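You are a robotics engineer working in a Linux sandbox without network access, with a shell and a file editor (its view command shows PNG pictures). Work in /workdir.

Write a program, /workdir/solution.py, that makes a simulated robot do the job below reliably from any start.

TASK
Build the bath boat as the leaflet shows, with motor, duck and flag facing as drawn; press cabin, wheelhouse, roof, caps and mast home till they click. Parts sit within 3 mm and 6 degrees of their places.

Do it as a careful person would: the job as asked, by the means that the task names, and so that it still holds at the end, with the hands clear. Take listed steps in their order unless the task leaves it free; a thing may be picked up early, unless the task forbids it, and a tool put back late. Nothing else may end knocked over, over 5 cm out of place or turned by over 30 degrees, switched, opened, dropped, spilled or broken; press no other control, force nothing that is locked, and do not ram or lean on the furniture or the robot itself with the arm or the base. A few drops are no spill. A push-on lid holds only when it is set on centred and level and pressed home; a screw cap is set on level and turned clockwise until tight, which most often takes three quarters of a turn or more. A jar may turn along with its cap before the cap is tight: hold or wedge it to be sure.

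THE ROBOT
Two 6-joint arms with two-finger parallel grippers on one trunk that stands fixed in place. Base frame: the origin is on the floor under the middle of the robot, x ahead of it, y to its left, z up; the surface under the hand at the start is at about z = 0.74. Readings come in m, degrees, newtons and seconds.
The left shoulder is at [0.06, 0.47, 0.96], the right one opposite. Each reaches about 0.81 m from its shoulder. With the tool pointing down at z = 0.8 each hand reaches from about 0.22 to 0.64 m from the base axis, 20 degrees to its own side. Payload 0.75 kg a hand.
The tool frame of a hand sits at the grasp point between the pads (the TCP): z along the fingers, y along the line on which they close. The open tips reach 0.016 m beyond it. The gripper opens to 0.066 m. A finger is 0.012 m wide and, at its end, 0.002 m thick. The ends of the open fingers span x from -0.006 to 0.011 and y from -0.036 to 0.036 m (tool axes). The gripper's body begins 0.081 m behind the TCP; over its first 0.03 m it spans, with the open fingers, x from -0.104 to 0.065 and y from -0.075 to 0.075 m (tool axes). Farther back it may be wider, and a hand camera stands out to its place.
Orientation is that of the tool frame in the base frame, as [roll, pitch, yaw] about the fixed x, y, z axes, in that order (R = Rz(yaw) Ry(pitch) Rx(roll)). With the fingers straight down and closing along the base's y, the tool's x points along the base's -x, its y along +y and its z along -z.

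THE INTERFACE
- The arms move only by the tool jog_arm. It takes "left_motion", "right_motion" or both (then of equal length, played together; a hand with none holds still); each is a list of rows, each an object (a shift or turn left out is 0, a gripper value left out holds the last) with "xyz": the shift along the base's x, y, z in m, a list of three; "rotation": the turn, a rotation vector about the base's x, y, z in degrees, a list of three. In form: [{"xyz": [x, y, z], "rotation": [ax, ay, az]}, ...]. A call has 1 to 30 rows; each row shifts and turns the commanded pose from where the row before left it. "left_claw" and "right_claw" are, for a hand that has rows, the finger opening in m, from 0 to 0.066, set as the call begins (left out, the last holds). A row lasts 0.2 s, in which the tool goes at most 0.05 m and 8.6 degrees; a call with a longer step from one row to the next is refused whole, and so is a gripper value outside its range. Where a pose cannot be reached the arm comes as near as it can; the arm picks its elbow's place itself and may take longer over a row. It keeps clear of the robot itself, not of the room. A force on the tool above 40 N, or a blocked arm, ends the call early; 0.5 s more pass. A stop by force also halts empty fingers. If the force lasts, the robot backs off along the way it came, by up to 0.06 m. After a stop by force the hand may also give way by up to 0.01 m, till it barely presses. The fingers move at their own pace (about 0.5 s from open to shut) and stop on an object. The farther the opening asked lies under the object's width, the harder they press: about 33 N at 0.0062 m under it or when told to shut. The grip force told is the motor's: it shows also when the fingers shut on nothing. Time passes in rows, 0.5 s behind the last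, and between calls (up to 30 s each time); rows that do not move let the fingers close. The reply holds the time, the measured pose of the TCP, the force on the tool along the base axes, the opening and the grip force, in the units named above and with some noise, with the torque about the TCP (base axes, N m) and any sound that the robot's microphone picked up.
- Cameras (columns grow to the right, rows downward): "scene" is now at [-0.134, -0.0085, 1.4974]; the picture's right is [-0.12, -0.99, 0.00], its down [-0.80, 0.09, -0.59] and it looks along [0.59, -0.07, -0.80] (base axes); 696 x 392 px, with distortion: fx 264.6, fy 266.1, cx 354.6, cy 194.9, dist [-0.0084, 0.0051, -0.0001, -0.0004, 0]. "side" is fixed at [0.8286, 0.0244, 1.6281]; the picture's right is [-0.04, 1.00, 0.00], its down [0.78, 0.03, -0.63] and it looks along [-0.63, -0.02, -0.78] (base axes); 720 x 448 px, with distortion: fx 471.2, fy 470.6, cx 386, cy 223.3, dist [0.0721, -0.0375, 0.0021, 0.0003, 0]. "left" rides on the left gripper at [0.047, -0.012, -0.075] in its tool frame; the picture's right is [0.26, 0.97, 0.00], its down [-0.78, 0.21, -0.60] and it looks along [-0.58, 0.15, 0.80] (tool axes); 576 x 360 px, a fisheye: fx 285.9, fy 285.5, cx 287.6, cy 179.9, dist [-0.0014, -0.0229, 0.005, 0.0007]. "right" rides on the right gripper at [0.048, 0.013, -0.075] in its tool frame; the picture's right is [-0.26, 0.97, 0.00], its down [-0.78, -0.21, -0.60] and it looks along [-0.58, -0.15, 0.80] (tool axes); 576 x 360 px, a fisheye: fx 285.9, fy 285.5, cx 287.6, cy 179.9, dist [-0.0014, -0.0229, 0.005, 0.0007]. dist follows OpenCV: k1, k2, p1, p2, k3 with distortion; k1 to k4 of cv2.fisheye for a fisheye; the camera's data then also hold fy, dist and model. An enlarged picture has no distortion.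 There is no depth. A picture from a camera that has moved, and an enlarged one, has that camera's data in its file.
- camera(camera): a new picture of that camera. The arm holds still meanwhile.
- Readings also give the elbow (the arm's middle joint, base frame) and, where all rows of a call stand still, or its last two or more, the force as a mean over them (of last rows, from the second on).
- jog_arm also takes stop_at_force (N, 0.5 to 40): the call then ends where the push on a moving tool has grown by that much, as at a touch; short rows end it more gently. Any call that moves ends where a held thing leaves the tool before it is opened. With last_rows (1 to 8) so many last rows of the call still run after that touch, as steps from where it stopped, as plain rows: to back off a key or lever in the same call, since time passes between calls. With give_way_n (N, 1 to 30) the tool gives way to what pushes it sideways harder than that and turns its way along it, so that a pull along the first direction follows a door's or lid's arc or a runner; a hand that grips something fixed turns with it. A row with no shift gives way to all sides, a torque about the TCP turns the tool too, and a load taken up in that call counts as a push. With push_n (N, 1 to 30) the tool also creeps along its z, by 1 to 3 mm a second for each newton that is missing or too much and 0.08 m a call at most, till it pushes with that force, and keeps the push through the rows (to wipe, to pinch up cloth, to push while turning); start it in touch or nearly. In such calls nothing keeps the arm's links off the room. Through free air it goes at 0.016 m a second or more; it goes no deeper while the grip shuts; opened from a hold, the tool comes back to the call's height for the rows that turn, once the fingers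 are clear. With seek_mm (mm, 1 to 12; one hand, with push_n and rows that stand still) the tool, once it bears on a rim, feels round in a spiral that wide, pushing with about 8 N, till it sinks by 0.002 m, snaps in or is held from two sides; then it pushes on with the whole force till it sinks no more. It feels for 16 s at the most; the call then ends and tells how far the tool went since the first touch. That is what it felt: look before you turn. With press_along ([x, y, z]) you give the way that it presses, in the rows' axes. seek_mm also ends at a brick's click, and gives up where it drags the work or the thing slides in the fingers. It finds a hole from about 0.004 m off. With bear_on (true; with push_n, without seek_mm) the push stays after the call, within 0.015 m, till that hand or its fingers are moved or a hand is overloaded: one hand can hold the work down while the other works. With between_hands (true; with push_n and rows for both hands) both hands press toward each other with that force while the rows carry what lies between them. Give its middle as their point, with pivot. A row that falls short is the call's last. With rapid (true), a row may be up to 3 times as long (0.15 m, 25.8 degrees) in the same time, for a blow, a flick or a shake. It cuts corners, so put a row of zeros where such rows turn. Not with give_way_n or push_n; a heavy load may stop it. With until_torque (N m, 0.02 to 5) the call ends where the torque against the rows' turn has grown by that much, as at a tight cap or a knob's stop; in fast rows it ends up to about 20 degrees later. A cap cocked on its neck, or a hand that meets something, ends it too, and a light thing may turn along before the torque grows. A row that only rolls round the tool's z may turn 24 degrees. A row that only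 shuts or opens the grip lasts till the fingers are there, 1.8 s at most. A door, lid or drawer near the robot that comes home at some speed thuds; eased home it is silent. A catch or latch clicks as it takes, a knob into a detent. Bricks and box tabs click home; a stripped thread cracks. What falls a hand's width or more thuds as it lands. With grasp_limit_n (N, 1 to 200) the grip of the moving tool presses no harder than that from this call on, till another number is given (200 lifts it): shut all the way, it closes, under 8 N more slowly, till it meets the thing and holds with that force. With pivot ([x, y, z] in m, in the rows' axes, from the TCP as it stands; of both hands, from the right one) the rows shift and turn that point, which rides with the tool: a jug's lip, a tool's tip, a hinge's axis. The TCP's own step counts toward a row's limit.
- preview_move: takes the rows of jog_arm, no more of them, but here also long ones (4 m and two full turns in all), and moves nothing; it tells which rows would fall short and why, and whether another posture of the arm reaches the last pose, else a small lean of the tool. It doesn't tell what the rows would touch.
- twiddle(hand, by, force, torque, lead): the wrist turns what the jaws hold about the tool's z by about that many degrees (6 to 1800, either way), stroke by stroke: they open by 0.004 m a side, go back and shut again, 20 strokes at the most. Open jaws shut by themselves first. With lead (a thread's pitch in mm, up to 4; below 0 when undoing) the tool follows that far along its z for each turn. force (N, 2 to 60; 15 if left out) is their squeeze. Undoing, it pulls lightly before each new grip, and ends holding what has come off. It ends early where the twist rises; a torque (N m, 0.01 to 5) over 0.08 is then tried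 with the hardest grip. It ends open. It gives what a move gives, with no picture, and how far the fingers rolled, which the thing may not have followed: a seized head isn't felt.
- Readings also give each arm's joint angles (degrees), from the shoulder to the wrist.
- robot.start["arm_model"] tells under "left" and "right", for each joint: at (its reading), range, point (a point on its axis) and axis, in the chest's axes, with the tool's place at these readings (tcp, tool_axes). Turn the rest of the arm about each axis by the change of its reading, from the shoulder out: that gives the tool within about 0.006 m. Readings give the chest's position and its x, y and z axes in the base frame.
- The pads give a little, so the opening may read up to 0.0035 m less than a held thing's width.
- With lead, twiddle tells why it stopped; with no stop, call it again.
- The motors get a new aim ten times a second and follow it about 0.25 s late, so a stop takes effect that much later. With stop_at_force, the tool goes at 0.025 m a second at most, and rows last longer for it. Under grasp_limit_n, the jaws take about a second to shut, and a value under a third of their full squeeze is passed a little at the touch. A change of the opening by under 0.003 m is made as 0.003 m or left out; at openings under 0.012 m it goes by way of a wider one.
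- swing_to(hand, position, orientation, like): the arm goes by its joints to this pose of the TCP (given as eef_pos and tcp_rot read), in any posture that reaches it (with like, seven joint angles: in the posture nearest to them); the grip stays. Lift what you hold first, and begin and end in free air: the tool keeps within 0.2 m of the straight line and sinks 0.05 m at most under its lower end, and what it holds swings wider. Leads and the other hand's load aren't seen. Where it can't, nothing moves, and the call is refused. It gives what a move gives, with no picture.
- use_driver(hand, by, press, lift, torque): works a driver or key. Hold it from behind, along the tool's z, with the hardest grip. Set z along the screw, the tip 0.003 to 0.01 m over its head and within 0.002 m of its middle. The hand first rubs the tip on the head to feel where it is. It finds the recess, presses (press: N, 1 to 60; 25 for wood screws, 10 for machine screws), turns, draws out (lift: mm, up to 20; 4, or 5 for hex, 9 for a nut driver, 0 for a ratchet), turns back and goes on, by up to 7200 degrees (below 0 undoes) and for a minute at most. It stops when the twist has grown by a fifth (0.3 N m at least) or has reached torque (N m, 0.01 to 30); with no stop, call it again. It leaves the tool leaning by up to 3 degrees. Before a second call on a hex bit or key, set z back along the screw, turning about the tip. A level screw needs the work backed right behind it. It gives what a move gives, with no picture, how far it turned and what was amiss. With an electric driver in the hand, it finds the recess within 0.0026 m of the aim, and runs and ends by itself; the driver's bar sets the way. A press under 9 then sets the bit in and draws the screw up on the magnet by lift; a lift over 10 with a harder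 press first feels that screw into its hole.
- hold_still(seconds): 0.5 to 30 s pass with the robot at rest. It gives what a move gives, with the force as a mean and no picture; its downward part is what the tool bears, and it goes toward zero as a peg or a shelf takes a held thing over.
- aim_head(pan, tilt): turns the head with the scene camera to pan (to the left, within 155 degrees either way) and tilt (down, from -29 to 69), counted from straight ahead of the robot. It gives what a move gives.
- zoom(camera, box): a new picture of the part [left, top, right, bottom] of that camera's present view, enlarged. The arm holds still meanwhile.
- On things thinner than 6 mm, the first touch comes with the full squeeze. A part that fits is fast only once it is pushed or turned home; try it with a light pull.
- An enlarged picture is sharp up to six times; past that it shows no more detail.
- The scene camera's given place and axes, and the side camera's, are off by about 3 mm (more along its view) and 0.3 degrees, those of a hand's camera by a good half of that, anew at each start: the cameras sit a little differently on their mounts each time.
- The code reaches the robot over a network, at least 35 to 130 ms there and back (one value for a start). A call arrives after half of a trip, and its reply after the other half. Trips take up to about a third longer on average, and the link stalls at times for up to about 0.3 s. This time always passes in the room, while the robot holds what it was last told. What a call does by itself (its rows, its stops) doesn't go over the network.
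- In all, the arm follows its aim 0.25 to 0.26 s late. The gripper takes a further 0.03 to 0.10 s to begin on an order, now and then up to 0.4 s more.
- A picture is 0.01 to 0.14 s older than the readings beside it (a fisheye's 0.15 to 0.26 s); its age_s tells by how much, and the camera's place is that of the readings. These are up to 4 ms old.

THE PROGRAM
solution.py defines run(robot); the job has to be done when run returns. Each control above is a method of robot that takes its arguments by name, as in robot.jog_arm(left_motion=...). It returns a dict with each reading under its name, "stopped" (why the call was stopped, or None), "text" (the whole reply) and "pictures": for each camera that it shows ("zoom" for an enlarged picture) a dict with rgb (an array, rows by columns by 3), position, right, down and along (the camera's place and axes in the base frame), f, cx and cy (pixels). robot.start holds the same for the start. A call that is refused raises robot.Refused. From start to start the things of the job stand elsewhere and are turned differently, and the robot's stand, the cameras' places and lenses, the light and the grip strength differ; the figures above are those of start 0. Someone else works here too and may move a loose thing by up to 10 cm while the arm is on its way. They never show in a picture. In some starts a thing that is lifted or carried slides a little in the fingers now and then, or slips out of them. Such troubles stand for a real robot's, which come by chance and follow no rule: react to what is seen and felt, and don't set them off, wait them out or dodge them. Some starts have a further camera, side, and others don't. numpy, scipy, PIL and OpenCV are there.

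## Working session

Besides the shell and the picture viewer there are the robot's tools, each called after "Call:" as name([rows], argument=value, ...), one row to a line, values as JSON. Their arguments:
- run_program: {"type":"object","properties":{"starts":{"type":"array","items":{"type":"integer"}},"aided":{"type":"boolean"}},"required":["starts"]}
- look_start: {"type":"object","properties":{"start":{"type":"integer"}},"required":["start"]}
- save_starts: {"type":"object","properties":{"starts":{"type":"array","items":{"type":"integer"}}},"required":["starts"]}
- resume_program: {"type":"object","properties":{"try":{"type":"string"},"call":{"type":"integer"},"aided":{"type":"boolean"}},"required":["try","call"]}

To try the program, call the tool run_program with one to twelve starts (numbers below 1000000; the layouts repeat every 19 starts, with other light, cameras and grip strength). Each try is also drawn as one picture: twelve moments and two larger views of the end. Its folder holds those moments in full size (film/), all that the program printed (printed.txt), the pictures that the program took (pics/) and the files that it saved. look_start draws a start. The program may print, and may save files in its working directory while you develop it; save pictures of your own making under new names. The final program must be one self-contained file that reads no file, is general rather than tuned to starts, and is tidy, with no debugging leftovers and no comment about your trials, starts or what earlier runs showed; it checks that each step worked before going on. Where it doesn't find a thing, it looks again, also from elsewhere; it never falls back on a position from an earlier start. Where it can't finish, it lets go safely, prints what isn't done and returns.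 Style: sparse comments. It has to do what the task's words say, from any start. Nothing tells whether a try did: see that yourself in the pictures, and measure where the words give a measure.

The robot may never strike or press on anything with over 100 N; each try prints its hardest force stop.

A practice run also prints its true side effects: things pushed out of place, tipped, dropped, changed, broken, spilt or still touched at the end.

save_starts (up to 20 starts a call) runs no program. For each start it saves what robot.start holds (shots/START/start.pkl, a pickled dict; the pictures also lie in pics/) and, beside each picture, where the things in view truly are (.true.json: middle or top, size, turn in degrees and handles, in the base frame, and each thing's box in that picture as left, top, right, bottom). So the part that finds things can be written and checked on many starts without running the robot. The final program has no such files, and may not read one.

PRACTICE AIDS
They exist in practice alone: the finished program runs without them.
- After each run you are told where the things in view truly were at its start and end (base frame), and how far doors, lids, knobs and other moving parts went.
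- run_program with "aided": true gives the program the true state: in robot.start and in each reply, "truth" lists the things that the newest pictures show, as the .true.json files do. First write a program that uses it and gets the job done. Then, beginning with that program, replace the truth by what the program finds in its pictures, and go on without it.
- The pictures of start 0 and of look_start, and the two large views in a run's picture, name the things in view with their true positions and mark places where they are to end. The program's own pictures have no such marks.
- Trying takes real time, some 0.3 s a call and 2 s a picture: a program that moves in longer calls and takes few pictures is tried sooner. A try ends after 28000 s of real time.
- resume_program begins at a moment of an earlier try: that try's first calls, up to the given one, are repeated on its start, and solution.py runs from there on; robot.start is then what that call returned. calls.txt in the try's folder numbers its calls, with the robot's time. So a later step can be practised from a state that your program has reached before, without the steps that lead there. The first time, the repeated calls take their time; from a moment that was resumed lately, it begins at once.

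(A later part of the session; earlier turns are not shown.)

```bash
cd /workdir; cat src/o_eyes.py
```

```text
# ---------------------------------------------------------------- keeping track of the things

SEARCH_ORDER = (HULL, DECK, WHEEL, CABIN, ROOF, MOTOR, CAP, CAP, RING, DUCK, MAST, WHEELHOUSE, FUNNEL, FUNNEL, BALLAST)


def model_doubt(sight, size):
    """How far a fit may be off for the shapes being a little wrong: most along the line of sight."""
    along, shape = np.outer(unit(sight), unit(sight)), 0.12 * MM / size
    shift = (0.1 * MM + 0.001 * norm(sight)) ** 2 * np.eye(3) + (norm(sight) * (0.002 + shape)) ** 2 * along
    return block_diag(shift, (0.1 * DEG + shape) ** 2 * np.eye(3))


def in_line(view, body, others):
    """Those of the others that may hide part of a body."""
    eye = view.T[:3, 3]
    sight, size = middle(*body) - eye, body[0].radius
    hiding = []
    for shape, T in others:
        other = middle(shape, T) - eye
        cones = sum(math.asin(min(1, r / norm(v))) for r, v in ((size, sight), (shape.radius, other)))
        if shape in FINGERS.values() or (angle(sight, other) < cones and norm(other) - shape.radius < norm(sight) + size):
            hiding.append((shape, T))
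    return hiding


def visible_share(view, bodies, hiding):
    uv, z = view.project(apply(bodies[0][1], surface(bodies[0][0], 6)))
    inside = float((view.holds(uv) & (z > 0.02)).mean())
    if inside < 0.1:
        return 0.0
    alone, amid = (len(Drawing(view, bodies + others, len(bodies), 40).inside(9999)[0]) for others in ([], hiding))
    return inside * amid / max(alone, 1)


def convincing(fit):
    return fit.length >= 30 and fit.edges > 0.3 and fit.score > 0.36


class Bench:
    """The two arms and the things on the table, as far as the cameras have shown them."""

    def __init__(self, robot):
        self.robot, self.belief = robot, Belief()
        self.arms = [Arm(robot, self.belief, name) for name in ("left", "right")]
        self.things = [Thing(self.belief, kind) for kind in SEARCH_ORDER]
        self.hull, self.furniture, self.boards = self.things[0], [(STAND, np.eye(4))], []
        self.caution, self.given_up = 20, []

    @property
    def fixtures(self):
        return self.furniture + [board.body for board in self.boards]

    def bodies(self, *without):
        held = [arm.held for arm in self.arms]
        return self.fixtures + [t.body for t in self.things if t.placed and t not in without and t not in held]

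    def relief(self, *without):
        return Relief(self.bodies(*without))

    def group(self, thing):
        return [thing] + [t for t in self.things if t.parent is thing and t.built]

    def inside(self, P):
        return self.between_boards.find_simplex(P[..., :2]) >= 0

    def park(self, arm):
        if not arm.parked:
            goal = pose([0.25, 0.46 * arm.side, 1.08], DOWN)
            arm.fly(goal, self.relief() if self.boards else Relief([(STAND, np.eye(4)), (UNSEEN, np.eye(4))]), self.caution)
            arm.parked = True

    def fly(self, arm, goal, descent=0.0):
        self.park(self.arms[arm is self.arms[0]])
        arm.fly(goal, self.relief(), self.caution, descent)

    def overview(self):
        """A sharp picture of the table from the head, with the arms out of the way."""
        for arm in self.arms:
            self.park(arm)
        self.robot.aim_head(pan=0, tilt=52)
        whole = View(self.robot.camera(camera="scene")["pictures"]["scene"])
        uv = whole.project(np.array(list(itertools.product((0.18, 0.72), (-0.62, 0.62), (0.74, 0.8)))))[0]
        tile = whole.size // 6
        low, high = np.maximum(uv.min(0), 0), np.minimum(uv.max(0), whole.size) - tile
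        xs, ys = (np.linspace(a, b, math.ceil((b - a) / (n - 3)) + 1).astype(int) for a, b, n in zip(low, high, tile))
        boxes = [[int(v) for v in (x, y, x + tile[0], y + tile[1])] for y in ys for x in xs]
        return View(stitched([self.robot.zoom(camera="scene", box=box)["pictures"]["zoom"] for box in boxes]))

    def survey(self):
        view = self.overview()
        self.search(view, self.hull, region(0.17, 0.56, -0.62, 0.62))
        for kind, side in zip(BOARDS, (1, -1)):
            fit = find(view, kind, self.bodies(), region(0.17, 0.5, *sorted((0.1 * side, 0.55 * side))), 3)
            if fit is None or fit.edges < 0.2:
                raise Trouble("the parts boards are not in sight")
            self.boards.append(Thing(self.belief, kind))
            self.boards[-1].reset(pose([*fit.T[:2, 3], TABLE], rz(heading(fit.T))), doubts(4, 0.1, 0.02, 1))
        self.centre = np.mean([board.T[:3, 3] for board in self.boards], 0)
        self.between_boards = Delaunay(np.vstack([apply(board.T, board.shape.convex)[:, :2] for board in self.boards]))
        for kind, offset in ((LEAFLET, (0.3, 0, 0)), (TRAY, (0.29, 0.4, 0)), (TRAY, (0.29, -0.4, 0))):
            T = fit_near(view, kind, self.centre + offset, self.bodies()).T
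            self.furniture.append((kind.shape, pose([*T[:2, 3], TABLE], rz(heading(T)))))
        for thing in self.things:
            if not thing.known:
                self.search(view, thing, self.near_boards(0.0))

    def near_boards(self, more):
        x, y, _ = self.centre
        return region(max(0.17, x - 0.14 - more), x + 0.21 + more, y - 0.53 - more, y + 0.53 + more)

    def search(self, view, thing, allowed, least=0.4):
        others = [t.body for t in self.things if t.known and not t.parent and t is not thing]
        others += [finger.body for arm in self.arms for finger in arm.fingers]
        fit = find(view, thing.kind, self.fixtures + others, allowed, wrong=thing.wrong)
        if fit and fit.score > least and fit.edges > 0.25:
            self.put_at(thing, fit.T)
        elif fit and fit.score > (thing.hunch[0] if thing.hunch else 0.25):
            thing.hunch = fit.score, fit.T

    def put_at(self, thing, T):
        thing.reset(T, doubts(5, 4, 6, 6) if thing is not self.hull else doubts(5, 4, 1, 3))
        thing.known = thing.placed = True
        thing.rested = thing.sure = False
        thing.hunch = None
        self.rest(thing)

    def rest(self, thing):
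        """Takes in that a loose thing touches the ground, and lies flat on it where it can."""
        if thing.rested or thing.parent:
            return
        T, H, P = thing.T, thing.relative_to(None), self.belief.P
        points = apply(T, thing.shape.convex)
        unsure = max(math.sqrt(b.relative_to(thing)[k] @ P @ b.relative_to(thing)[k]) for k in (0, 1)
                     for b in [min(self.boards, key=lambda b: norm(b.middle - thing.middle))]) if self.boards else 0
        heights = np.array([ground(points, self.fixtures, sign * (0.001 + unsure)) for sign in (-1, 1)])
        flat = levelled(thing.kind, -T[2, :3])
        upright = abs(flat[2]) > 0.5
        axes = np.array([unit(np.cross(T[:3, 2], EZ))] if thing.kind.rolls and not upright else [EX, EY])
        turn = axes @ rotvec(align(T[:3, :3] @ flat, -EZ))
        wobble = math.sqrt(np.diag(axes @ H[3:] @ P @ H[3:].T @ axes.T).max())
        even = np.ptp(heights) == 0 or thing is self.hull
        lies_flat = norm(turn) < 15 * DEG if even else norm(turn) < 2.5 * DEG and wobble < 1.2 * DEG
        if lies_flat and (upright or thing.kind not in (DUCK, MAST)):
            height = TABLE if thing is self.hull else heights.max()
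            rise = height + ((thing.shape.convex - thing.shape.middle) @ flat).max() - thing.middle[2]
            rows, residual = np.vstack([H[2], axes @ H[3:]]), np.r_[rise, turn]
            spread = np.array([0.25 * MM] + [0.1 * DEG + 0.1 * MM / thing.shape.radius] * len(axes))
        elif even or (wobble < 2 * DEG and norm(turn) > 4 * DEG):
            k = points[:, 2].argmin()
            if np.ptp(heights[:, k]) > 0 and points[k, 2] > TABLE + 0.004:
                return
            rows = (lever(points[k] - thing.middle) @ H)[2:3]
            residual, spread = np.array([heights[0, k] - points[k, 2]]), np.array([0.5 * MM + wobble * thing.shape.radius / 2])
        else:
            return
        if np.all(residual ** 2 < 12 * (np.diag(rows @ P @ rows.T) + 4 * spread ** 2)):
            self.belief.observe(rows, residual, spread)
            thing.rested = len(rows) > 1 or wobble < DEG

    def track(self, view, camera, group, hiding):
        """Fits a rigid group to a hand's picture and, if that convinces, takes it into the belief."""
        for again in (False, True):
            view.T, bodies, others = camera.T, [t.body for t in group], [t.body for t in hiding]
            others = in_line(view, bodies[0], others)
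            centre = middle(*bodies[0])
            H = lever(centre) @ (group[0].jacobian() - camera.jacobian())
            doubt = H @ self.belief.P @ H.T + model_doubt(centre - view.T[:3, 3], bodies[0][0].radius)
            outline = Drawing(view, bodies + others, len(bodies), 60).outline(60)
            if len(outline.P) < 12:
                return None
            J = sensitivity(view, *outline.locate(view), centre)
            reach, guess = 2.5 * math.sqrt(np.percentile(((J @ doubt) * J).sum(1), 80)), None
            if again:
                reach = 6
            elif reach > 16:
                small = view.reduced(min(reach / 16, 8))
                guess = best_shift(small, bodies, others, 18)[1][0][1]
                reach = min(reach, 4 * view.f / small.f + 6)
            fit = Fit(view, bodies, doubt, others, max(reach, 6), guess)
            if not convincing(fit) or fit.change @ fit.prior @ fit.change > 60:
                fit.taken = False
                return fit
            final = again or (guess is None and norm(fit.change[:3]) < 2 * MM and norm(fit.change[3:]) < 2 * DEG)
            self.belief.absorb(H, doubt, fit, final)
            fit.taken = True
            if final:
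                return fit

    def hiding(self, arm, group):
        return arm.fingers + [t for t in self.things if t.known and t not in group and t is not self.arms[arm is self.arms[0]].held]

    def look(self, arm, *focus):
        """Takes a picture with a hand's camera and follows up the things in it. Returns those that were recognised."""
        self.view = view = arm.photo()
        eye, seen, missed = view.T[:3, 3], [], []
        if not arm.held and arm.width > 0.06 and self.caution:
            self.track(view, arm.camera, arm.fingers, [])
        near = [t for t in self.things if t.known and (t in focus or not t.parent or t is arm.held)
                and norm(t.middle - eye) < 0.3 + t.shape.radius]
        for thing in sorted(near, key=lambda t: (t in focus and t is not self.hull, -t.shape.radius / norm(t.middle - eye))):
            view.T, group = arm.camera.T, self.group(thing)
            hiding = self.hiding(arm, group)
            share = visible_share(view, [t.body for t in group], in_line(view, thing.body, [t.body for t in hiding]))
            if share < (0.12 if thing in focus or thing is self.hull else 0.5):
                continue
            fit = self.track(view, arm.camera, group, hiding)
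            if fit and fit.taken:
                seen.append(thing)
                if share > 0.7 and not thing.built and (thing in focus or not thing.sure):
                    self.check_twins(view, arm, thing, fit)
                self.rest(thing)
            elif share > (0.3 if thing in focus or thing is self.hull else 0.75) and not thing.parent:
                missed.append(thing)
        for board in self.boards if seen and self.caution else ():
            if norm(board.middle - eye) < 0.35:
                self.track(view, arm.camera, [board], self.hiding(arm, []))
        for thing in seen:
            self.rest(thing)
        for thing in missed:
            if self.find_again(view, arm, thing):
                seen.append(thing)
        return seen

    def check_twins(self, view, arm, thing, fit):
        view.T = arm.camera.T
        fit = Fit(view, [thing.body], doubts(1.5, 1.5, 4, 12), fit.others, 6)
        best = best_twin(view, thing.kind, fit, doubts(1.5, 1.5, 4, 12), fit.others, 0.06 if thing.sure else 0.02)
        if best is not fit:
            thing.local, thing.rested = thing.local @ inv(thing.T) @ best.T, False
            thing.loosen(doubts(1.5, 1.5, 4, 8))
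            self.track(view, arm.camera, [thing], self.hiding(arm, [thing]))
        thing.sure = thing.sure or norm(thing.middle - view.T[:3, 3]) < 0.2

    def find_again(self, view, arm, thing):
        """Looks round the place where a thing was expected; if it is not there, it counts as lost."""
        group = self.group(thing)
        hiding = self.hiding(arm, group)
        thing.loosen(doubts(4, 3, 5, 8) if thing is not self.hull else doubts(8, 0.3, 0.3, 4))
        fit = self.track(view, arm.camera, group, hiding)
        if not (fit and fit.taken) and thing is not self.hull:
            view.T = arm.camera.T
            fit = fit_near(view, thing.kind, thing.middle, self.fixtures + [t.body for t in hiding])
            if fit.edges > 0.4 and fit.score > 0.5 and apart(thing.shape, fit.T, [t.body for t in hiding]):
                self.put_at(thing, fit.T)
                fit = self.track(view, arm.camera, group, hiding)
            else:
                fit = None
        thing.known, thing.rested = bool(fit and fit.taken), False
        if not thing.known and not thing.sure:
            thing.wrong.append(thing.middle)
        return thing.known

    def vantage(self, arm, target, away, turn=None):
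        """A pose from which a hand's camera sees a spot from so far away, and what it costs."""
        yaws = np.arange(0, 360, 15) * DEG
        sight = apply(arm.mount, away * unit([0, -0.12, 1]))
        T = np.array([pose(target - rz(yaw) @ DOWN @ sight, rz(yaw) @ DOWN) for yaw in yaws])
        cost = posture_cost(arm.tool, T) + (0 if turn is None else 1 - np.cos(yaws - turn))
        cost[self.relief().clearance(placed(T, arm.points(WIDE)), 15 + self.caution)[0] < (15 + self.caution) * MM] = np.inf
        return T[cost.argmin()], cost.min()

    def tour(self, more=0.0):
        """Each hand looks over its side of the table, which also tells how it truly sits."""
        spots = ((0.0, 0.0, 1.0), (0.1, 0.2, 2.6), (0.1, 0.42, 0.8), (-0.04, 0.4, -1.2), (-0.04, 0.2, 0.0))
        for arm in self.arms:
            for x, y, turn in spots:
                target = self.centre + [x, y * arm.side, 0] if y or not self.hull.known else self.hull.middle
                T, cost = self.vantage(arm, target, 0.27, -turn * arm.side)
                if np.isfinite(cost) and not arm.held:
                    self.fly(arm, T)
                    arm.grip(WIDE)
                    self.look(arm)
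                    for thing in self.things:
                        if not thing.known:
                            self.view.T = arm.camera.T
                            self.search(self.view, thing, self.near_boards(more), 0.55)
                    if more and all(t.known for t in self.things):
                        return

    def locate(self, *wanted):
        """Looks for lost things from the head and, if one of the wanted is still missing, with the hands."""
        lost = [t for t in self.things if not t.known]
        if any(t in wanted or t not in self.given_up for t in lost):
            view = self.overview()
            for thing in lost:
                self.search(view, thing, self.near_boards(0.1))
        if not all(t.known for t in wanted):
            self.tour(0.1)
        for thing in lost:
            if not thing.known and thing.hunch:
                self.put_at(thing, thing.hunch[1])
        self.given_up = [t for t in lost if not t.known]
        for thing in wanted:
            if not thing.known:
                thing.wrong = []
                raise Trouble(f"the {thing.name} is not in sight")
```

```bash
cd /workdir; cat src/c_parts.py
```

```text
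# ---------------------------------------------------------------- the kit

def hull_shape():
    half = [(-80, -42), (55.4, -42), (85.5, -35), (110.5, -19)]
    outline = np.array(half + [(125.4, 0)] + [(x, -y) for x, y in half[::-1]])
    pockets = [rect(-47.1, -13.1, -13, 13), circle(12, 18.2)]
    s = Shape().loft([level(outline, 0), level(outline, 30)], BLUE)
    s.cover(outline, 30, BLUE, pockets).cover(outline, 0, BLUE, up=False)
    for pocket in pockets:
        s.loft([level(pocket, 30), level(pocket, 14)], BLUE).cover(pocket, 14, BLUE)
    for x, y in itertools.product((-56.9, 40.9), (-21.7, 21.7)):
        s.prism([(square(2.95, x, y), 30), (square(2.95, x, y), 34.2), (square(1.5, x, y), 37.3)], BLUE)
    s.lathe([(7.7, 30), (7.7, 45.9), (4.4, 45.9), (4.4, 30), (0, 30)], BLUE, pose([90.6, 0, 0]))
    for y in ((-32.1, -26.2), (26.2, 32.1)):
        s.box(-125.7, -80, *y, 12.8, 31.1, BLUE)
        for foot, tip in (((-125.7, -116.2), (-125.7, -119)), ((-108.9, -99.5), (-106.1, -99.5))):
            s.prism([(rect(*foot, *y), 31.1), (rect(*foot, *y), 40.1), (rect(*tip, *y), 45.3)], BLUE)
    rail = outline + 0.55 * unit(outline - np.c_[np.minimum(outline[:, 0], 70), np.zeros(9)])
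    rail[[0, -1], 0] += 1.5
    for a, b in zip(rail, rail[1:]):
        s.lathe([(1.2, 0), (1.2, norm(b - a))], WHITE, pose([*a, 22.3], align(EZ, np.r_[b - a, 0])), n=12)
    return s


def motor_shape():
    body = rect(-16, 16, -12, 12)
    gear = circle(1, n=24) * np.where(np.arange(24) % 2, 5.0, 6.5)[:, None] - [7.8, 0]
    s = Shape().prism([(rect(-14.5, 14.5, -10.5, 10.5), 0), (body, 3), (body, 30)], GREEN)
    return s.loft([level(gear, 30), level(gear, 32.3), level(0 * gear - [7.8, 0], 32.3)], WHITE)


def ballast_shape():
    return Shape().lathe([(0, 0), (9.5, 0), (11, 1.5), (11, 28.6), (9.5, 30.1), (0, 30.1)], STEEL)


def wheel_shape():
    s = Shape().lathe([(5.5, -19), (5.5, 19)], RED, n=16)
    for T in (None, pose(R=rx(math.pi))):
        s.lathe([(0, 19.1), (27, 19.1), (27, 22), (0, 22)], RED, T, n=40)
        s.lathe([(3, 22), (3, 34.5), (2.4, 35), (0, 35)], STEEL, T, n=16)
    for k in range(8):
        s.box(4, 26, -1, 1, -19.1, 19.1, RED, pose(R=rz(k * 45 * DEG)))
    return s


def cabin_shape():
    outer, inner = rect(-55, 55, -28, 28), rect(-52.3, 52.3, -25.3, 25.3)
    s = Shape().loft([level(inner, 23), level(inner, 0), level(outer, 0), level(outer, 26)], WHITE)
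    s.cover(outer, 26, WHITE).cover(inner, 23, WHITE, up=False)
    for x in (-40, -10):
        s.lathe([(3.9, 26), (3.9, 78), (2.8, 79.2), (0, 79.2)], WHITE, pose([x, 0, 0]), n=20)
    for x, side in itertools.product(range(-40, 41, 20), (1, -1)):
        s.lathe([(5, 0), (0, 0)], NAVY, pose([x, side * 28.2, 13], rx(-side * 90 * DEG)), n=16)
    return s


def deck_shape():
    corners = np.repeat([[52, 23], [-52, 23], [-52, -23], [52, -23]], 5, 0)
    a = (np.arange(20) // 5 + np.arange(20) % 5 / 4) * 90 * DEG
    outline = corners + 6 * np.c_[np.cos(a), np.sin(a)]
    holes = [circle(4.5, x, n=20) for x in (-40, -10)]
    s = Shape().loft([level(outline, 0), level(outline, 8)], BROWN, smooth=True)
    s.cover(outline, 8, BROWN, holes).cover(outline, 0, BROWN, holes, up=False)
    for hole in holes:
        s.loft([level(hole, 8), level(hole, 0)], BROWN)
    s.prism([(square(14, 30.7), 8), (square(14, 30.7), 11.7), (square(12.3, 30.7), 13.5)], BROWN)
    return s.lathe([(3, 13.5), (3, 20.8), (1.7, 22), (0, 22)], BROWN, pose([30.7, 0, 0]), n=16)


def duck_shape():
    s = Shape().lathe([(0, 9), (3.4, 9), (3.4, 1), (4.4, 0), (8.3, 0), (8.3, 1)], YELLOW, n=24)
    s.lathe([(8.3, 1), (8.3, 8.5), (7.9, 12), (5.5, 14.6), (4, 15)], YELLOW, smooth=True, n=24)
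    s.lathe([(4, 14.5), (6.6, 16.5), (7.1, 19), (6.6, 21.6), (4.2, 24.4)], YELLOW, smooth=True, n=24)
    s.lathe([(0, 24.4), (5.3, 24.4), (5.3, 27), (0, 27)], WHITE, n=24)
    for y in (-3.6, 3.6):
        s.lathe([(0, -1), (0.8, -0.5), (0.8, 0.5), (0, 1)], BLACK, pose([5.7, y, 21.2]), smooth=True, n=8)
    return s.box(5, 11.5, -2.8, 2.8, 17.2, 19.3, ORANGE)


def wheelhouse_shape():
    s = Shape()
    for low, high in ((0, 16), (36.2, 42)):
        s.loft([level(square(a), z) for a, z in ((14.4, low), (17, low), (17, high), (14.4, high), (14.4, low))], WHITE)
    for k in range(4):
        s.box(13.1, 17, 13.1, 17, 16, 36.2, WHITE, pose(R=rz(k * 90 * DEG)))
    return s


def roof_shape():
    s = Shape().prism([(square(20), 6.4), (square(20), 13.8), (square(18.8), 15)], RED)
    return s.prism([(square(12.5), 0), (square(14), 2), (square(14), 6.4)], RED)


def funnel_shape():
    profile = [(5.5, 0), (11, 0), (11, 12.8), (11, 23.2), (11, 36), (5.5, 36), (4.6, 35), (4.6, 1), (5.5, 0)]
    return Shape().lathe(profile, lambda k, _: RED if k == 2 else BLACK)


def cap_shape():
    profile = [(0, 9.5), (4.2, 9.5), (4.2, 1), (5.2, 0), (12, 0), (12, 11.9), (11, 13), (8, 13), (0, 13)]
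    return Shape().lathe(profile, lambda k, _: BLACK if k == 7 else ORANGE)


def ring_shape():
    profile = [(13 + 4.85 * math.cos(a), 5 + 4.85 * math.sin(a)) for a in np.arange(17) * 22.5 * DEG]
    return Shape().lathe(profile, lambda _, i: WHITE if i % 9 < 3 else ORANGE, smooth=True, n=36)


def mast_shape():
    flag = np.array([[-3.6, 70.4], [-3.6, 90], [-28.1, 80]])
    s = Shape().lathe([(0, 0), (2.6, 0), (3.9, 1.2), (3.9, 38), (8.5, 38), (8.5, 52), (3.9, 52),
                       (3.9, 91.4), (3.3, 92), (0, 92)], WHITE, n=20)
    return s.prism([(flag, -0.3), (flag, 0.3)], GREEN, pose(R=rx(90 * DEG)))


def board_shape(rails):
    s = Shape().box(-135, 135, -125, 125, 0, 8, GREY)
    if rails:
        return s.box(50, 100, 88, 92, 8, 14, GREY).box(50, 100, 48, 52, 8, 14, GREY)
    return s.lathe([(8.5, 8), (8.5, 24), (4.5, 24), (4.5, 8)], GREY, pose([93, -86, 0]), n=16)


def tray_shape():
    s = Shape().box(-130, 130, -84, 84, 0, 8, WHITE)
    for y in (-63, -21, 21, 63):
        s.box(-103, -72, y - 7, y + 7, 8, 20, ANY)
    return s


def leaflet_shape():
    return Shape().prism([(rect(0, 3, -210, 210), z) for z in range(0, 298, 27)], WHITE, pose([0, 0, 1.5], ry(30 * DEG)))


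# A finger's sections: z, then from and to along the tool's x, and outward from its pad.
FINGER = np.array([(-81, -12, 30, 6, 27), (-61, -22, 31, 6, 28), (-56, -24, 32.5, 6, 28), (-51, -23, 28.5, 6, 28),
                   (-46, -22, 23.5, 6, 28), (-41, -21.2, 20.2, 5.5, 27), (-25, -15.6, 17.0, 3.96, 19.86),
                   (16, -1.2, 8.85, 0, 1.55)])


def finger_shape(side):
    s = Shape().prism([(rect(a, b, *sorted((side * c, side * d))), z) for z, a, b, c, d in FINGER], HAND).done()
    s.edges = s.edges[s.points[s.edges[:, :2], 2].min(1) > -0.026]
    s.creased = np.zeros(len(s.edges), bool)
    return s


def slab(profile, y0, y1):
    """A block of the hand, from its outline in the tool's x and z."""
    outline = np.array(profile, float)
    outline = outline[ConvexHull(outline).vertices]
    return Shape().prism([(outline, -y1), (outline, -y0)], HAND, pose(R=rx(90 * DEG))).done()


FINGERS = {side: finger_shape(side) for side in (1, -1)}
HOUSING = [slab([(-27, -81), (40, -81), (46, -108), (-32, -108)], -77, 77),
           slab([(-36, -108), (24, -108), (30, -210), (-30, -210)], -30, 30),
           slab([(-102, -97), (-112, -121), (-72, -143), (-33, -136), (-33, -120)], -24, 24)]
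LENS = {side: slab([(57, -68), (67, -84), (48, -100), (38, -84)], -13 * side - 14, -13 * side + 14) for side in (1, -1)}
TABLE_TOP = Shape().box(0, 1200, -1000, 1000, 700, 739, WOOD).done()
UNSEEN = Shape().box(178, 800, -800, 800, 700, 860, ANY).done()
STAND = Shape().box(-240, 178, -605, 605, 600, 835, HAND).done()


def tipped(lean, side=0):
    """The direction, in a part's own axes, that points down when it lies so."""
    return rz(side * DEG) @ np.array([math.sin(lean * DEG), 0, -math.cos(lean * DEG)])


def about(point, R):
    return pose(np.multiply(point, MM), R) @ pose(np.multiply(point, -MM))


class Grip:
    """Where the fingertips pinch a part, along which line, and how wide it is there."""

    def __init__(self, point, axis, width, builds=True, cost=0.0):
        self.point, self.axis, self.width = np.multiply(point, MM), np.array(axis, float), width * MM
        self.builds, self.cost = builds, cost


def all_round(z, width, **more):
    return [Grip([0, 0, z], rz(a * DEG) @ EY, width, **more) for a in range(0, 180, 15)]


def both_ways(z, along_x, along_y, **more):
    return [Grip([0, 0, z], EX, along_x, **more), Grip([0, 0, z], EY, along_y, **more)]


class Kind:
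    """rests: how it can lie, best way first. folds: turns about z in which it looks the same, and in which it fits.

    twins: turns after which it looks nearly the same."""

    def __init__(self, name, shape, paint, grips=(), rests=((0, 0),), folds=(1, 1), flips=False, twins=()):
        self.name, self.shape, self.paint, self.grips = name, shape.done(), paint, grips
        self.rests = [tipped(*rest) for rest in rests]
        self.folds, self.twins, self.rolls = folds[0], twins, len(grips) >= 12
        self.fits = [pose(R=rz(2 * math.pi * k / folds[1])) for k in range(folds[1])]
        if flips:
            self.fits += [S @ about(self.shape.middle / MM, rx(math.pi)) for S in self.fits]


def spins(*degrees):
    return [pose(R=rz(a * DEG)) for a in degrees]


SIDES = [(90, a) for a in range(0, 360, 90)]
HULL = Kind("hull", hull_shape(), BLUE,
            [Grip([-2.4, 0, 24], EX, 21.4)] + [Grip([18.2, y, 24], EY, 32, cost=0.5) for y in (-26, 26)])
MOTOR = Kind("motor", motor_shape(), GREEN, both_ways(21.5, 32, 24) + both_ways(16, 32, 24, builds=False),
             [(0, 0), *SIDES, (180, 0)],
             twins=[about([0, 0, 15], ry(a * 90 * DEG) @ rz(b * math.pi)) for a in range(4) for b in (0, 1)][1:])
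BALLAST = Kind("ballast", ballast_shape(), STEEL,
               all_round(21.5, 22) + all_round(8.5, 22) + all_round(15, 22, builds=False),
               [(0, 0), (90, 0)], (24, 24), True)
WHEEL = Kind("paddle wheel", wheel_shape(), RED,
             [Grip(rz(a * DEG) @ [19.5, 0, 0], EZ, 44) for a in range(0, 360, 15)]
             + all_round(29, 6, builds=False) + all_round(-29, 6, builds=False),
             [(90, 0), (90, 22), (26, 0), (26, 22)], (8, 24), True, spins(15, 30))
CABIN = Kind("cabin", cabin_shape(), WHITE,
             [Grip([0, 0, 14], EY, 56)] + [Grip([-25, 0, z], EX, 37.8, builds=False) for z in (40, 52)],
             [(0, 0), (90, 90), (90, 270)], twins=spins(180))
DECK = Kind("deck", deck_shape(), BROWN, [Grip([x, 0, 5], EY, 58, cost=abs(x) / 20) for x in (0, -20, 20)]
            + [Grip([30.7, 0, 19.3], rz(a * DEG) @ EX, 6, builds=False) for a in (0, -25, 25)],
            twins=spins(180))
DUCK = Kind("duck", duck_shape(), YELLOW, all_round(6, 16.6) + all_round(9, 16.6, builds=False),
            [(0, 0)] + [(97, a) for a in range(60, 301, 60)], twins=spins(*range(30, 360, 30)))
WHEELHOUSE = Kind("wheelhouse", wheelhouse_shape(), WHITE, both_ways(10, 34, 34), [(0, 0), (90, 0), (180, 0)], (4, 4),
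                  twins=[about([0, 0, 21], rx(math.pi))])
ROOF = Kind("roof", roof_shape(), RED, both_ways(10.5, 40, 40), [(0, 0), (90, 0), (180, 0)], (4, 4))
FUNNEL = Kind("funnel", funnel_shape(), BLACK, all_round(22, 22) + all_round(14, 22), [(0, 0), (90, 0)], (24, 24), True)
CAP = Kind("cap", cap_shape(), ORANGE, all_round(6, 24) + all_round(9, 24, cost=0.3),
           [(0, 0), (90, 0), (180, 0)], (24, 24))
RING = Kind("life ring", ring_shape(), ORANGE, all_round(5, 35.7) + all_round(6.3, 35.7, cost=1.0), [(0, 0)], (4, 24), True, spins(30, 60))
MAST = Kind("mast", mast_shape(), WHITE,
            all_round(45, 17) + [grip for z in (27, 61) for grip in all_round(z, 7.8, builds=False, cost=1.0)],
            [(90, a) for a in (80, 110, 250, 280)], twins=spins(*range(40, 360, 40)))
BOARDS = [Kind("board", board_shape(rails), GREY) for rails in (True, False)]
TRAY = Kind("cable tray", tray_shape(), WHITE)
LEAFLET = Kind("leaflet", leaflet_shape(), WHITE)


class Seat:
    """Where a part belongs on its mate, from how far above that it engages, and whether it clicks."""

    def __init__(self, kind, mate, place, entry, clicks=False, R=None):
        self.kind, self.mate, self.local = kind, mate, pose(np.multiply(place, MM), R)
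        self.entry, self.clicks = entry * MM, clicks


STEPS = [Seat(MOTOR, HULL, (-30.1, 0, 14), 16), Seat(BALLAST, HULL, (18.2, 0, 14), 16),
         Seat(WHEEL, HULL, (-112.5, 0, 34.1), 14, R=rx(90 * DEG)), Seat(CABIN, HULL, (-8, 0, 30), 8, True),
         Seat(DECK, CABIN, (0, 0, 26), 53), Seat(DUCK, DECK, (30.7, 0, 13.5), 8.5),
         Seat(WHEELHOUSE, DECK, (30.7, 0, 8), 6, True), Seat(ROOF, WHEELHOUSE, (0, 0, 35.6), 6.4, True),
         Seat(FUNNEL, CABIN, (-40, 0, 34), 45), Seat(FUNNEL, CABIN, (-10, 0, 34), 45),
         Seat(CAP, CABIN, (-40, 0, 70), 9.2, True), Seat(CAP, CABIN, (-10, 0, 70), 9.2, True),
         Seat(RING, HULL, (90.6, 0, 30), 16), Seat(MAST, HULL, (90.6, 0, 30), 16, True)]
```

```bash
cd /workdir; cat src/k_kin.py src/l_belief.py src/m_plan.py
```

```text
# ---------------------------------------------------------------- the arms' geometry

class Kinematics:
    """Closed-form model of one arm: waist, shoulder, elbow and a three-axis wrist."""

    def __init__(self, model, chest):
        used = [0, 1, 3, 4, 5, 6]
        points = np.array(model["point"])[used]
        self.shoulder = points[1] + np.round(chest, 3)
        side = float(np.sign(model["axis"][0][2]))
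        self.signs = np.array([side, 1, 1, side, 1, side])
        limits = np.radians(np.array(model["range"])[used]) * self.signs[:, None]
        self.low, self.high = limits.min(1), limits.max(1)
        upper = points[2] - points[1]
        self.upper = norm(upper)
        out = rz(side * model["at"][0] * DEG) @ EX
        self.crook = math.atan2(upper @ out, upper[2]) - model["at"][1] * DEG
        self.fore = norm(points[4] - points[2])
        self.hand = norm(np.array(model["tcp"]) - points[4])

    def chain(self, q):
        R0 = rz(q[0])
        R2 = R0 @ ry(q[1] + q[2])
        R3 = R2 @ rz(q[3])
        R = R3 @ ry(q[4]) @ rz(q[5])
        elbow = self.shoulder + self.upper * (R0 @ ry(q[1] + self.crook))[:, 2]
        wrist = elbow + self.fore * R2[:, 2]
        axes = np.array([EZ, R0[:, 1], R0[:, 1], R2[:, 2], R3[:, 1], R[:, 2]])
        points = np.array([self.shoulder, self.shoulder, elbow, wrist, wrist, wrist])
        return pose(wrist + self.hand * R[:, 2], R), axes, points

    def forward(self, q):
        return self.chain(q)[0]

    def jacobian(self, q):
        T, axes, points = self.chain(q)
        return np.vstack([np.cross(axes, T[:3, 3] - points).T, axes.T])

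    def solve(self, T):
        """Joint angles for any number of tool poses; out of reach, the elbow is straight."""
        x, y, z = np.moveaxis(T[..., :3, 3] - self.hand * T[..., :3, 2] - self.shoulder, -1, 0)
        c = np.clip((x * x + y * y + z * z - self.upper ** 2 - self.fore ** 2) / (2 * self.upper * self.fore), -1, 1)
        waist, bend = np.arctan2(y, x), np.arccos(c)
        lean = np.arctan2(np.hypot(x, y), z) - np.arctan2(self.fore * np.sin(bend), self.upper + self.fore * c)
        cw, sw, cp, sp = np.cos(waist), np.sin(waist), np.cos(lean + bend), np.sin(lean + bend)
        forearm = np.stack([cw * cp, sw * cp, -sp, -sw, cw, 0 * c, cw * sp, sw * sp, cp], -1)
        W = forearm.reshape(*c.shape, 3, 3) @ T[..., :3, :3]
        way = np.where(W[..., 0, 2] < -0.3 * np.abs(W[..., 1, 2]), -1, 1)
        return np.stack([waist, lean - self.crook, bend + self.crook, np.arctan2(way * W[..., 1, 2], way * W[..., 0, 2]),
                         way * np.arccos(W[..., 2, 2].clip(-1, 1)), np.arctan2(way * W[..., 2, 1], -way * W[..., 2, 0])], -1)

    def nearest(self, T, near):
        q = self.solve(T)
        other = q + [0, 0, 0, math.pi, -2 * q[4], math.pi]
        return min((near + wrap(v - near) for v in (q, other)), key=lambda v: norm(v - near))


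# ---------------------------------------------------------------- what is believed to be where

def lever(p):
    """Takes a motion (shift of the origin, turn) to the same motion told at the point p."""
    M = np.eye(6)
    M[:3, 3:] = -skew(p)
    return M


class Belief:
    """A Kalman filter over the errors of all frames: the arms' joints, the cameras and the things."""

    def __init__(self):
        self.frames, self.P = [], np.zeros((0, 0))

    def add(self, frame, doubt):
        self.frames.append(frame)
        self.P = block_diag(self.P, doubt)
        return slice(len(self.P) - 6, len(self.P))

    def shift(self, x):
        for frame in self.frames:
            frame.correct(x[frame.slot])

    def observe(self, H, residual, spread):
        gain = self.P @ H.T @ np.linalg.inv(H @ self.P @ H.T + np.diag(np.square(spread)))
        self.shift(gain @ residual)
        self.narrow(gain @ H @ self.P)

    def absorb(self, H, doubt, fit, final=True):
        gain = self.P @ H.T @ np.linalg.inv(doubt)
        self.shift(gain @ fit.change)
        if final:
            self.narrow(gain @ (doubt - np.linalg.inv(fit.information + np.linalg.inv(doubt))) @ gain.T)

    def narrow(self, gained):
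        self.P -= (gained + gained.T) / 2


class Frame:
    """A pose within its parent, whose error is a shift of its pivot and a turn about that, in the parent's axes."""

    def __init__(self, belief, local, doubt, parent=None, pivot=(0, 0, 0)):
        self.belief, self.local, self.parent, self.pivot = belief, local, parent, np.array(pivot, float)
        self.slot = belief.add(self, doubt)

    @property
    def T(self):
        return self.parent.T @ self.local if self.parent else self.local

    def own_jacobian(self):
        R = self.parent.T[:3, :3] if self.parent else np.eye(3)
        return lever(-apply(self.T, self.pivot)) @ block_diag(R, R)

    def jacobian(self):
        J = self.parent.jacobian() if self.parent else np.zeros((6, len(self.belief.P)))
        J[:, self.slot] = self.own_jacobian()
        return J

    def correct(self, error):
        p = apply(self.local, self.pivot)
        self.local = pose(p + error[:3], rot(error[3:])) @ pose(-p) @ self.local

    def relative_to(self, other):
        return lever(apply(self.T, self.pivot)) @ (self.jacobian() - (other.jacobian() if other else 0))

    def loosen(self, doubt):
        self.belief.P[self.slot, self.slot] += doubt

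    def reset(self, T, doubt, parent=None):
        self.parent, self.local = parent, inv(parent.T) @ T if parent else T
        P = self.belief.P
        P[self.slot], P[:, self.slot] = 0, 0
        self.loosen(doubt)

    def hand_over(self, parent):
        T, J = self.T, self.jacobian() - (parent.jacobian() if parent else 0)
        self.parent, self.local = parent, inv(parent.T) @ T if parent else T
        A = np.eye(len(self.belief.P))
        A[self.slot] = np.linalg.solve(self.own_jacobian(), J)
        self.belief.P = A @ self.belief.P @ A.T


class Tool(Frame):
    """A hand's true pose: the joint readings plus an offset each, on a base that stands a little off."""

    def __init__(self, belief, kin):
        self.kin, self.q, self.offsets = kin, np.zeros(6), np.zeros(6)
        base = Frame(belief, np.eye(4), doubts(2, 2, 0.5, 1), pivot=kin.shoulder)
        super().__init__(belief, np.eye(4), np.diag(np.square(np.array([1, 1.2, 1.5, 2.5, 2.5, 2.5]) * DEG)), base)

    def read(self, q):
        self.loosen(np.eye(6) * (0.035 * DEG) ** 2 * norm(q - self.q) / (30 * DEG))
        self.q = q
        self.local = self.kin.forward(q + self.offsets)

    def own_jacobian(self):
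        _, axes, points = self.kin.chain(self.q + self.offsets)
        axes, points = axes @ self.parent.T[:3, :3].T, apply(self.parent.T, points)
        return np.vstack([np.cross(points, axes).T, axes.T])

    def correct(self, error):
        self.offsets = self.offsets + error
        self.local = self.kin.forward(self.q + self.offsets)

    def at(self, q):
        return self.parent.T @ self.kin.forward(q + self.offsets)

    def joints_for(self, T):
        return self.kin.solve(inv(self.parent.T) @ T) - self.offsets


class Thing(Frame):
    """known: it is where it is believed to be. placed: it has been seen at all. sure: no twin pose is likelier."""

    def __init__(self, belief, kind):
        super().__init__(belief, np.eye(4), np.eye(6), pivot=kind.shape.middle)
        self.kind, self.shape, self.name = kind, kind.shape, kind.name
        self.known = self.placed = self.sure = self.rested = self.built = False
        self.hunch, self.wrong = None, []

    def loosen(self, doubt):
        axis = self.local[:3, 2] * (self.kind.folds == 24)
        keep = block_diag(np.eye(3), np.eye(3) - np.outer(axis, axis))
        super().loosen(keep @ doubt @ keep)

    @property
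    def body(self):
        return self.shape, self.T

    @property
    def middle(self):
        return middle(self.shape, self.T)


# ---------------------------------------------------------------- planning

PINCH = 3.8 * MM
EXTRA_MOVE = 2.5


@functools.lru_cache(None)
def surface(shape, spacing):
    """Points all over a shape, about so many mm apart."""
    points = []
    for a, b, c, d in shape.points[shape.quads]:
        u, v = (np.linspace(0, 1, int(max(norm(p), norm(q)) / (spacing * MM)) + 2)[:, None]
                for p, q in ((b - a, c - d), (d - a, c - b)))
        points.append(((a + u * (b - a)) + v[:, None] * ((d + u * (c - d)) - (a + u * (b - a)))).reshape(-1, 3))
    points = np.vstack(points)
    return points[np.unique(np.round(points / (0.8 * spacing * MM)), axis=0, return_index=True)[1]]


def finger_points(spacing, z0, z1):
    P = surface(FINGERS[1], spacing)
    P = P[(P[:, 2] > z0 * MM) & (P[:, 2] < z1 * MM)]
    return np.vstack([P, P * [1, -1, 1]]), np.repeat([EY, -EY], len(P), 0)


def placed(T, P, shifts=0):
    """Points of the tool's frame for many tool poses."""
    return (P + shifts) @ T[:, :3, :3].transpose(0, 2, 1) + T[:, None, :3, 3]


TIPS, SHANKS = finger_points(3, -6, 17), finger_points(7, -82, -6)


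def housing_points(side):
    return np.vstack([surface(shape, 16) for shape in (*HOUSING, LENS[side])])


class Relief:
    """The height of everything that stands on the table, on a millimetre grid."""
    CORNER = np.array([0.0, -0.8])

    def __init__(self, bodies):
        self.bodies, self.maps = bodies, {0: np.full((1600, 850), TABLE, np.float32)}
        quads = np.vstack([apply(T, s.points)[s.quads[s.normals @ T[2, :3] > -0.05]] for s, T in bodies])
        corners = np.round((quads[..., :2] - self.CORNER) / MM * 16).astype(np.int32)
        tops = quads[..., 2].max(1)
        for i in np.argsort(tops):
            cv2.fillConvexPoly(self.maps[0], corners[i], tops[i], shift=4)

    def grown(self, mm):
        if mm not in self.maps:
            side = 2 * int(0.7 * mm) + 1
            disc = cv2.getStructuringElement(cv2.MORPH_CROSS, (2 * mm + 2 - side,) * 2)
            self.maps[mm] = cv2.dilate(cv2.dilate(self.maps[0], np.ones((side, side))), disc)
        return self.maps[mm]

    def cells(self, P):
        x, y = ((P[..., k] - self.CORNER[k]) / MM + 0.5 for k in (0, 1))
        return y.astype(int).clip(0, 1599) * 850 + x.astype(int).clip(0, 849)

    def clearance(self, P, *margins):
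        """How high each set of points stays over the relief when that is grown sideways by each margin."""
        cells = self.cells(P)
        return [(P[..., 2] - self.grown(mm).take(cells)).min(-1) for mm in margins]

    def flat_round(self):
        """For each cell, how far level ground reaches on all sides."""
        height = self.maps[0]
        flat = (self.grown(1) - height < 0.002) & (height < BOARD_TOP + 0.002)
        return cv2.distanceTransform(flat.astype(np.uint8), cv2.DIST_L2, 3) * MM


class Grasps:
    """All the ways to pinch a kind of part in which the hand stays clear of it: tool poses in the part's frame."""

    def __init__(self, kind):
        rows = []
        for grip, flip, a, depth in itertools.product(kind.grips, (1, -1), range(0, 360, 10), (12.5, 9.5)):
            y = flip * grip.axis
            z = rot(grip.axis * a * DEG) @ (-EZ if abs(y[2]) < 0.5 else -unit(grip.point))
            R = np.c_[np.cross(y, z), y, z]
            rows.append((pose(grip.point - R @ [PINCH, 0, depth * MM], R), grip.width, grip.builds,
                         grip.cost + 0.25 * (depth > 11), depth * MM))
        T, width, builds, cost, depth = (np.array(column) for column in zip(*rows))
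        play = np.minimum(0.005, (0.066 - width) / 2)
        ok = np.array([self.clear(kind, *row) for row in zip(T, width, play)])
        self.T, self.width, self.builds, self.cost, self.depth, self.play = (
            column[ok] for column in (T, width, builds, cost, depth, play))

    def with_one_more(self, like, T):
        more = copy.copy(self)
        for name, column in vars(self).items():
            setattr(more, name, np.concatenate([column, [T if name == "T" else column[like]]]))
        return more

    @staticmethod
    def clear(kind, T, width, play):
        x, y, z = apply(inv(T), surface(kind.shape, 2.5)).T / MM
        near = (z < 17) & (np.abs(y) > width / MM / 2 + 0.4)
        x0, x1, inner, outer = (np.interp(z[near], FINGER[:, 0], FINGER[:, k]) for k in range(1, 5))
        out = np.abs(y[near]) - width / MM / 2
        touches = (x[near] > x0 - 1) & (x[near] < x1 + 1) & (out > inner + 0.4 + 1.6 * (kind is HULL))
        return z.min() > -60 and not np.any(touches & (out < outer + play / MM + 1))


grasps_of = functools.lru_cache(None)(Grasps)


def beyond(value, start, scale):
    return np.maximum((value - start) / scale, 0) ** 2


def posture_cost(tool, T):
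    q, kin = tool.joints_for(T), tool.kin
    bend = q[:, 2] - kin.crook + min(0, tool.offsets[2])
    pitch = np.minimum(np.abs(q[:, 4]), np.abs(q[:, 4] + tool.offsets[4]))
    ok = np.all((q > kin.low + 7 * DEG) & (q < kin.high - 7 * DEG), 1) & (np.abs(q[:, 0]) < 120 * DEG)
    ok &= (bend > 22 * DEG) & (pitch > 4 * DEG)
    cost = (0.8 * beyond(bend, 45 * DEG, -23 * DEG) + 0.6 * beyond(pitch, 30 * DEG, -15 * DEG) + 0.5 * (q[:, 4] < 0)
            + 0.3 * beyond(np.abs(q[:, 3]), 0, 90 * DEG) + 0.2 * beyond(np.abs(q[:, 5]), 90 * DEG, 90 * DEG))
    return np.where(ok, cost, np.inf)


def room_cost(relief, side, T, width, play):
    """Infinite where the hand would touch something, else the more the tighter it is."""
    wide = (width / 2 + play)[:, None, None]
    tips = np.concatenate([placed(T, TIPS[0], TIPS[1] * w) for w in (wide, width[:, None, None] / 2)], 1)
    tips = relief.clearance(tips, 2, 4, 9)
    shanks = relief.clearance(placed(T, SHANKS[0], SHANKS[1] * wide), 4, 7, 13)
    housing = relief.clearance(placed(T, housing_points(side)), 10, 15, 24)
    tight = [(a < least) | (b < 2 * least) | (c < over) for a, b, c, least, over in
             zip(tips, shanks, housing, (0.0008, 0.001, 0.002), (0.005, 0.009, 0.016))]
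    return np.where(tight[0], np.inf, 1.5 * tight[1] + 0.3 * tight[2])


def grasp_costs(arm, grasps, poses, relief, lift=0.03, seated=False, wanted=True):
    """What it costs an arm to hold a part at each of these poses with each grasp."""
    poses = np.array(poses)
    lean = np.arccos(-(poses[:, 2, :3] @ grasps.T[:, :3, 2].T).clip(-1, 1))
    slope = np.arcsin(np.abs(poses[:, 2, :3] @ grasps.T[:, :3, 1].T).clip(0, 1))
    i, j = np.nonzero((lean < 62 * DEG) & (slope < 28 * DEG) & wanted & (grasps.builds | (not seated)))
    T = poses[i] @ grasps.T[j]
    cost = np.maximum(posture_cost(arm.tool, T), posture_cost(arm.tool, pose(lift * EZ) @ T))
    cost += (5 if seated else 1) * beyond(lean[i, j], 0, 45 * DEG) + beyond(slope[i, j], 0, 20 * DEG) + grasps.cost[j]
    open_ones = np.flatnonzero(np.isfinite(cost))
    for k in np.array_split(open_ones, len(open_ones) // 300 + 1):
        cost[k] += room_cost(relief, arm.side, T[k], grasps.width[j[k]], grasps.play[j[k]])
    table = np.full(lean.shape, np.inf)
    table[i, j] = cost
    return table


class Move:
    def __init__(self, arm, grasps, index, goal, final, cost):
        self.arm, self.index, self.goal, self.final, self.cost = arm, index, goal, final, cost
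        self.grasp, self.width = grasps.T[index], grasps.width[index]
        self.opening = self.width + 2 * grasps.play[index]
        self.pinch = np.array([PINCH, 0, grasps.depth[index]])


def plan(arms, kind, start, goals, relief, stops=(), entry=0.0, seated=False, goal_costs=0.0, hold=None, shunned=()):
    """The first move on the cheapest way from the start to one of the goals, maybe by way of stops, or None.

    hold: the move whose grasp is already made. shunned: moves that went wrong."""
    grasps = grasps_of(kind)
    if hold:
        grasps = grasps.with_one_more(hold.index, inv(hold.arm.held.local))
    n = len(grasps.T)

    def costs(poses, wanted=True, **more):
        wanted = np.broadcast_to(wanted, n * len(arms)).reshape(-1, n)
        return np.hstack([grasp_costs(arm, grasps, poses, relief, wanted=w, **more) for arm, w in zip(arms, wanted)])

    if hold:
        first = np.where(np.arange(n * len(arms)) == n * arms.index(hold.arm) + n - 1, 0, np.inf)
    else:
        first = costs([start])[0]
    if np.isinf(first).all():
        return None
    alike = np.zeros((len(arms), n))
    for move in shunned:
        alike[arms.index(move.arm)] += 1.5 * ((grasps.T[:, :3, :3] * move.grasp[:3, :3]).sum((1, 2)) > 2.6)
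    last = costs(goals, True if len(stops) else np.isfinite(first), lift=entry + 0.02, seated=seated)
    tables, places = [last + np.reshape(goal_costs, (-1, 1)) + alike.ravel()], [goals]
    if len(stops):
        between = costs(stops)
        for _ in range(2):
            tables.append(between + (between + tables[-1].min(0)).min(1)[:, None] + EXTRA_MOVE)
            places.append(stops)
    totals = [table + first + (0 if hold else alike.ravel()) for table in tables]
    k = int(np.argmin([total.min() for total in totals]))
    i, j = np.unravel_index(totals[k].argmin(), totals[k].shape)
    if np.isinf(totals[k][i, j]):
        return None
    move = Move(arms[j // n], grasps, j % n, places[k][i], k == 0, totals[k][i, j])
    move.index = hold.index if hold else move.index
    return move


def levelled(kind, down):
    """The nearest direction that points down when a part lies flat."""
    ways = [EZ, -EZ] + ([unit(down * [1, 1, 0])] if kind.rolls else [EX, -EX, EY, -EY])
    return max(ways, key=lambda way: way @ down)


def resting(shape, down, yaw, spot):
    R = rz(yaw) @ align(down, -EZ)
    return pose([*(spot - R @ shape.middle)[:2], spot[2] - (shape.convex @ R[2]).min()], R)


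def free_spots(arms, relief, inside, radius, count=4):
    """Level, open places on the table for setting a part down, some for each arm."""
    P = np.dstack(np.meshgrid(np.arange(0.24, 0.6, 0.01), np.arange(-0.6, 0.6, 0.01), [0.0])).reshape(-1, 3)
    P = P[inside(P)]
    cells = relief.cells(P)
    P[:, 2] = relief.maps[0].take(cells)
    low = relief.maps[0] < BOARD_TOP + 0.003
    room = cv2.distanceTransform(low.astype(np.uint8), cv2.DIST_L2, 3).take(cells) * MM
    level_enough = relief.flat_round().take(cells) > radius + 0.008
    spots = []
    for arm in arms:
        reach = np.linalg.norm((P - arm.kin.shoulder)[:, :2], axis=1)
        cost = beyond(room - radius, 0.07, -0.035) + beyond(reach, 0.42, 0.08) + beyond(reach, 0.34, -0.08)
        cost[~level_enough | (reach > 0.62)] = np.inf
        for _ in range(count):
            if np.isfinite(cost).any():
                spots.append(P[cost.argmin()])
                cost[np.linalg.norm(P - spots[-1], axis=1) < 0.06] = np.inf
    return spots


def on_hull(seat):
    mate = next((s for s in STEPS if s.kind is seat.mate), None)
    return on_hull(mate) @ seat.local if mate else seat.local


def berths(arms, hull, parts, relief, inside):
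    """Poses of the hull on the bare table, with what it costs to build there, best first."""
    grid = itertools.product(np.arange(0.27, 0.46, 0.015), np.arange(-0.12, 0.121, 0.015), range(0, 360, 15))
    poses = np.array([hull] + [pose([x, y, TABLE], rz(a * DEG)) for x, y, a in grid])
    outline = surface(HULL.shape, 8)
    outline = placed(poses, outline[outline[:, 2] < 0.014] * [1, 1, 0] + 0.004 * EZ)
    near, fair, wide = (c > 0 for c in relief.clearance(outline, 8, 20, 35))
    cost = np.where(near & inside(outline).all(1), 1.5 * ~fair + 0.7 * ~wide, np.inf)
    cost[0] = min(cost[0], 2.2)
    for seat in STEPS:
        part = next(T for kind, T in parts if kind is seat.kind)
        shoulder = min((arm.kin.shoulder for arm in arms), key=lambda p: norm(p - part[:3, 3]))
        wrist = (poses @ on_hull(seat))[:, :3, 3] + (seat.entry + 0.03 + arms[0].kin.hand) * EZ
        cost += beyond(np.linalg.norm(wrist - shoulder, axis=1), 0.545, 0.04) + beyond(wrist[:, 0], 0.29, -0.05)
    cost[1:] += EXTRA_MOVE
    best = np.argsort(cost)[:60]
    best = best[np.isfinite(cost[best])]
    return poses[best], cost[best], best == 0
```

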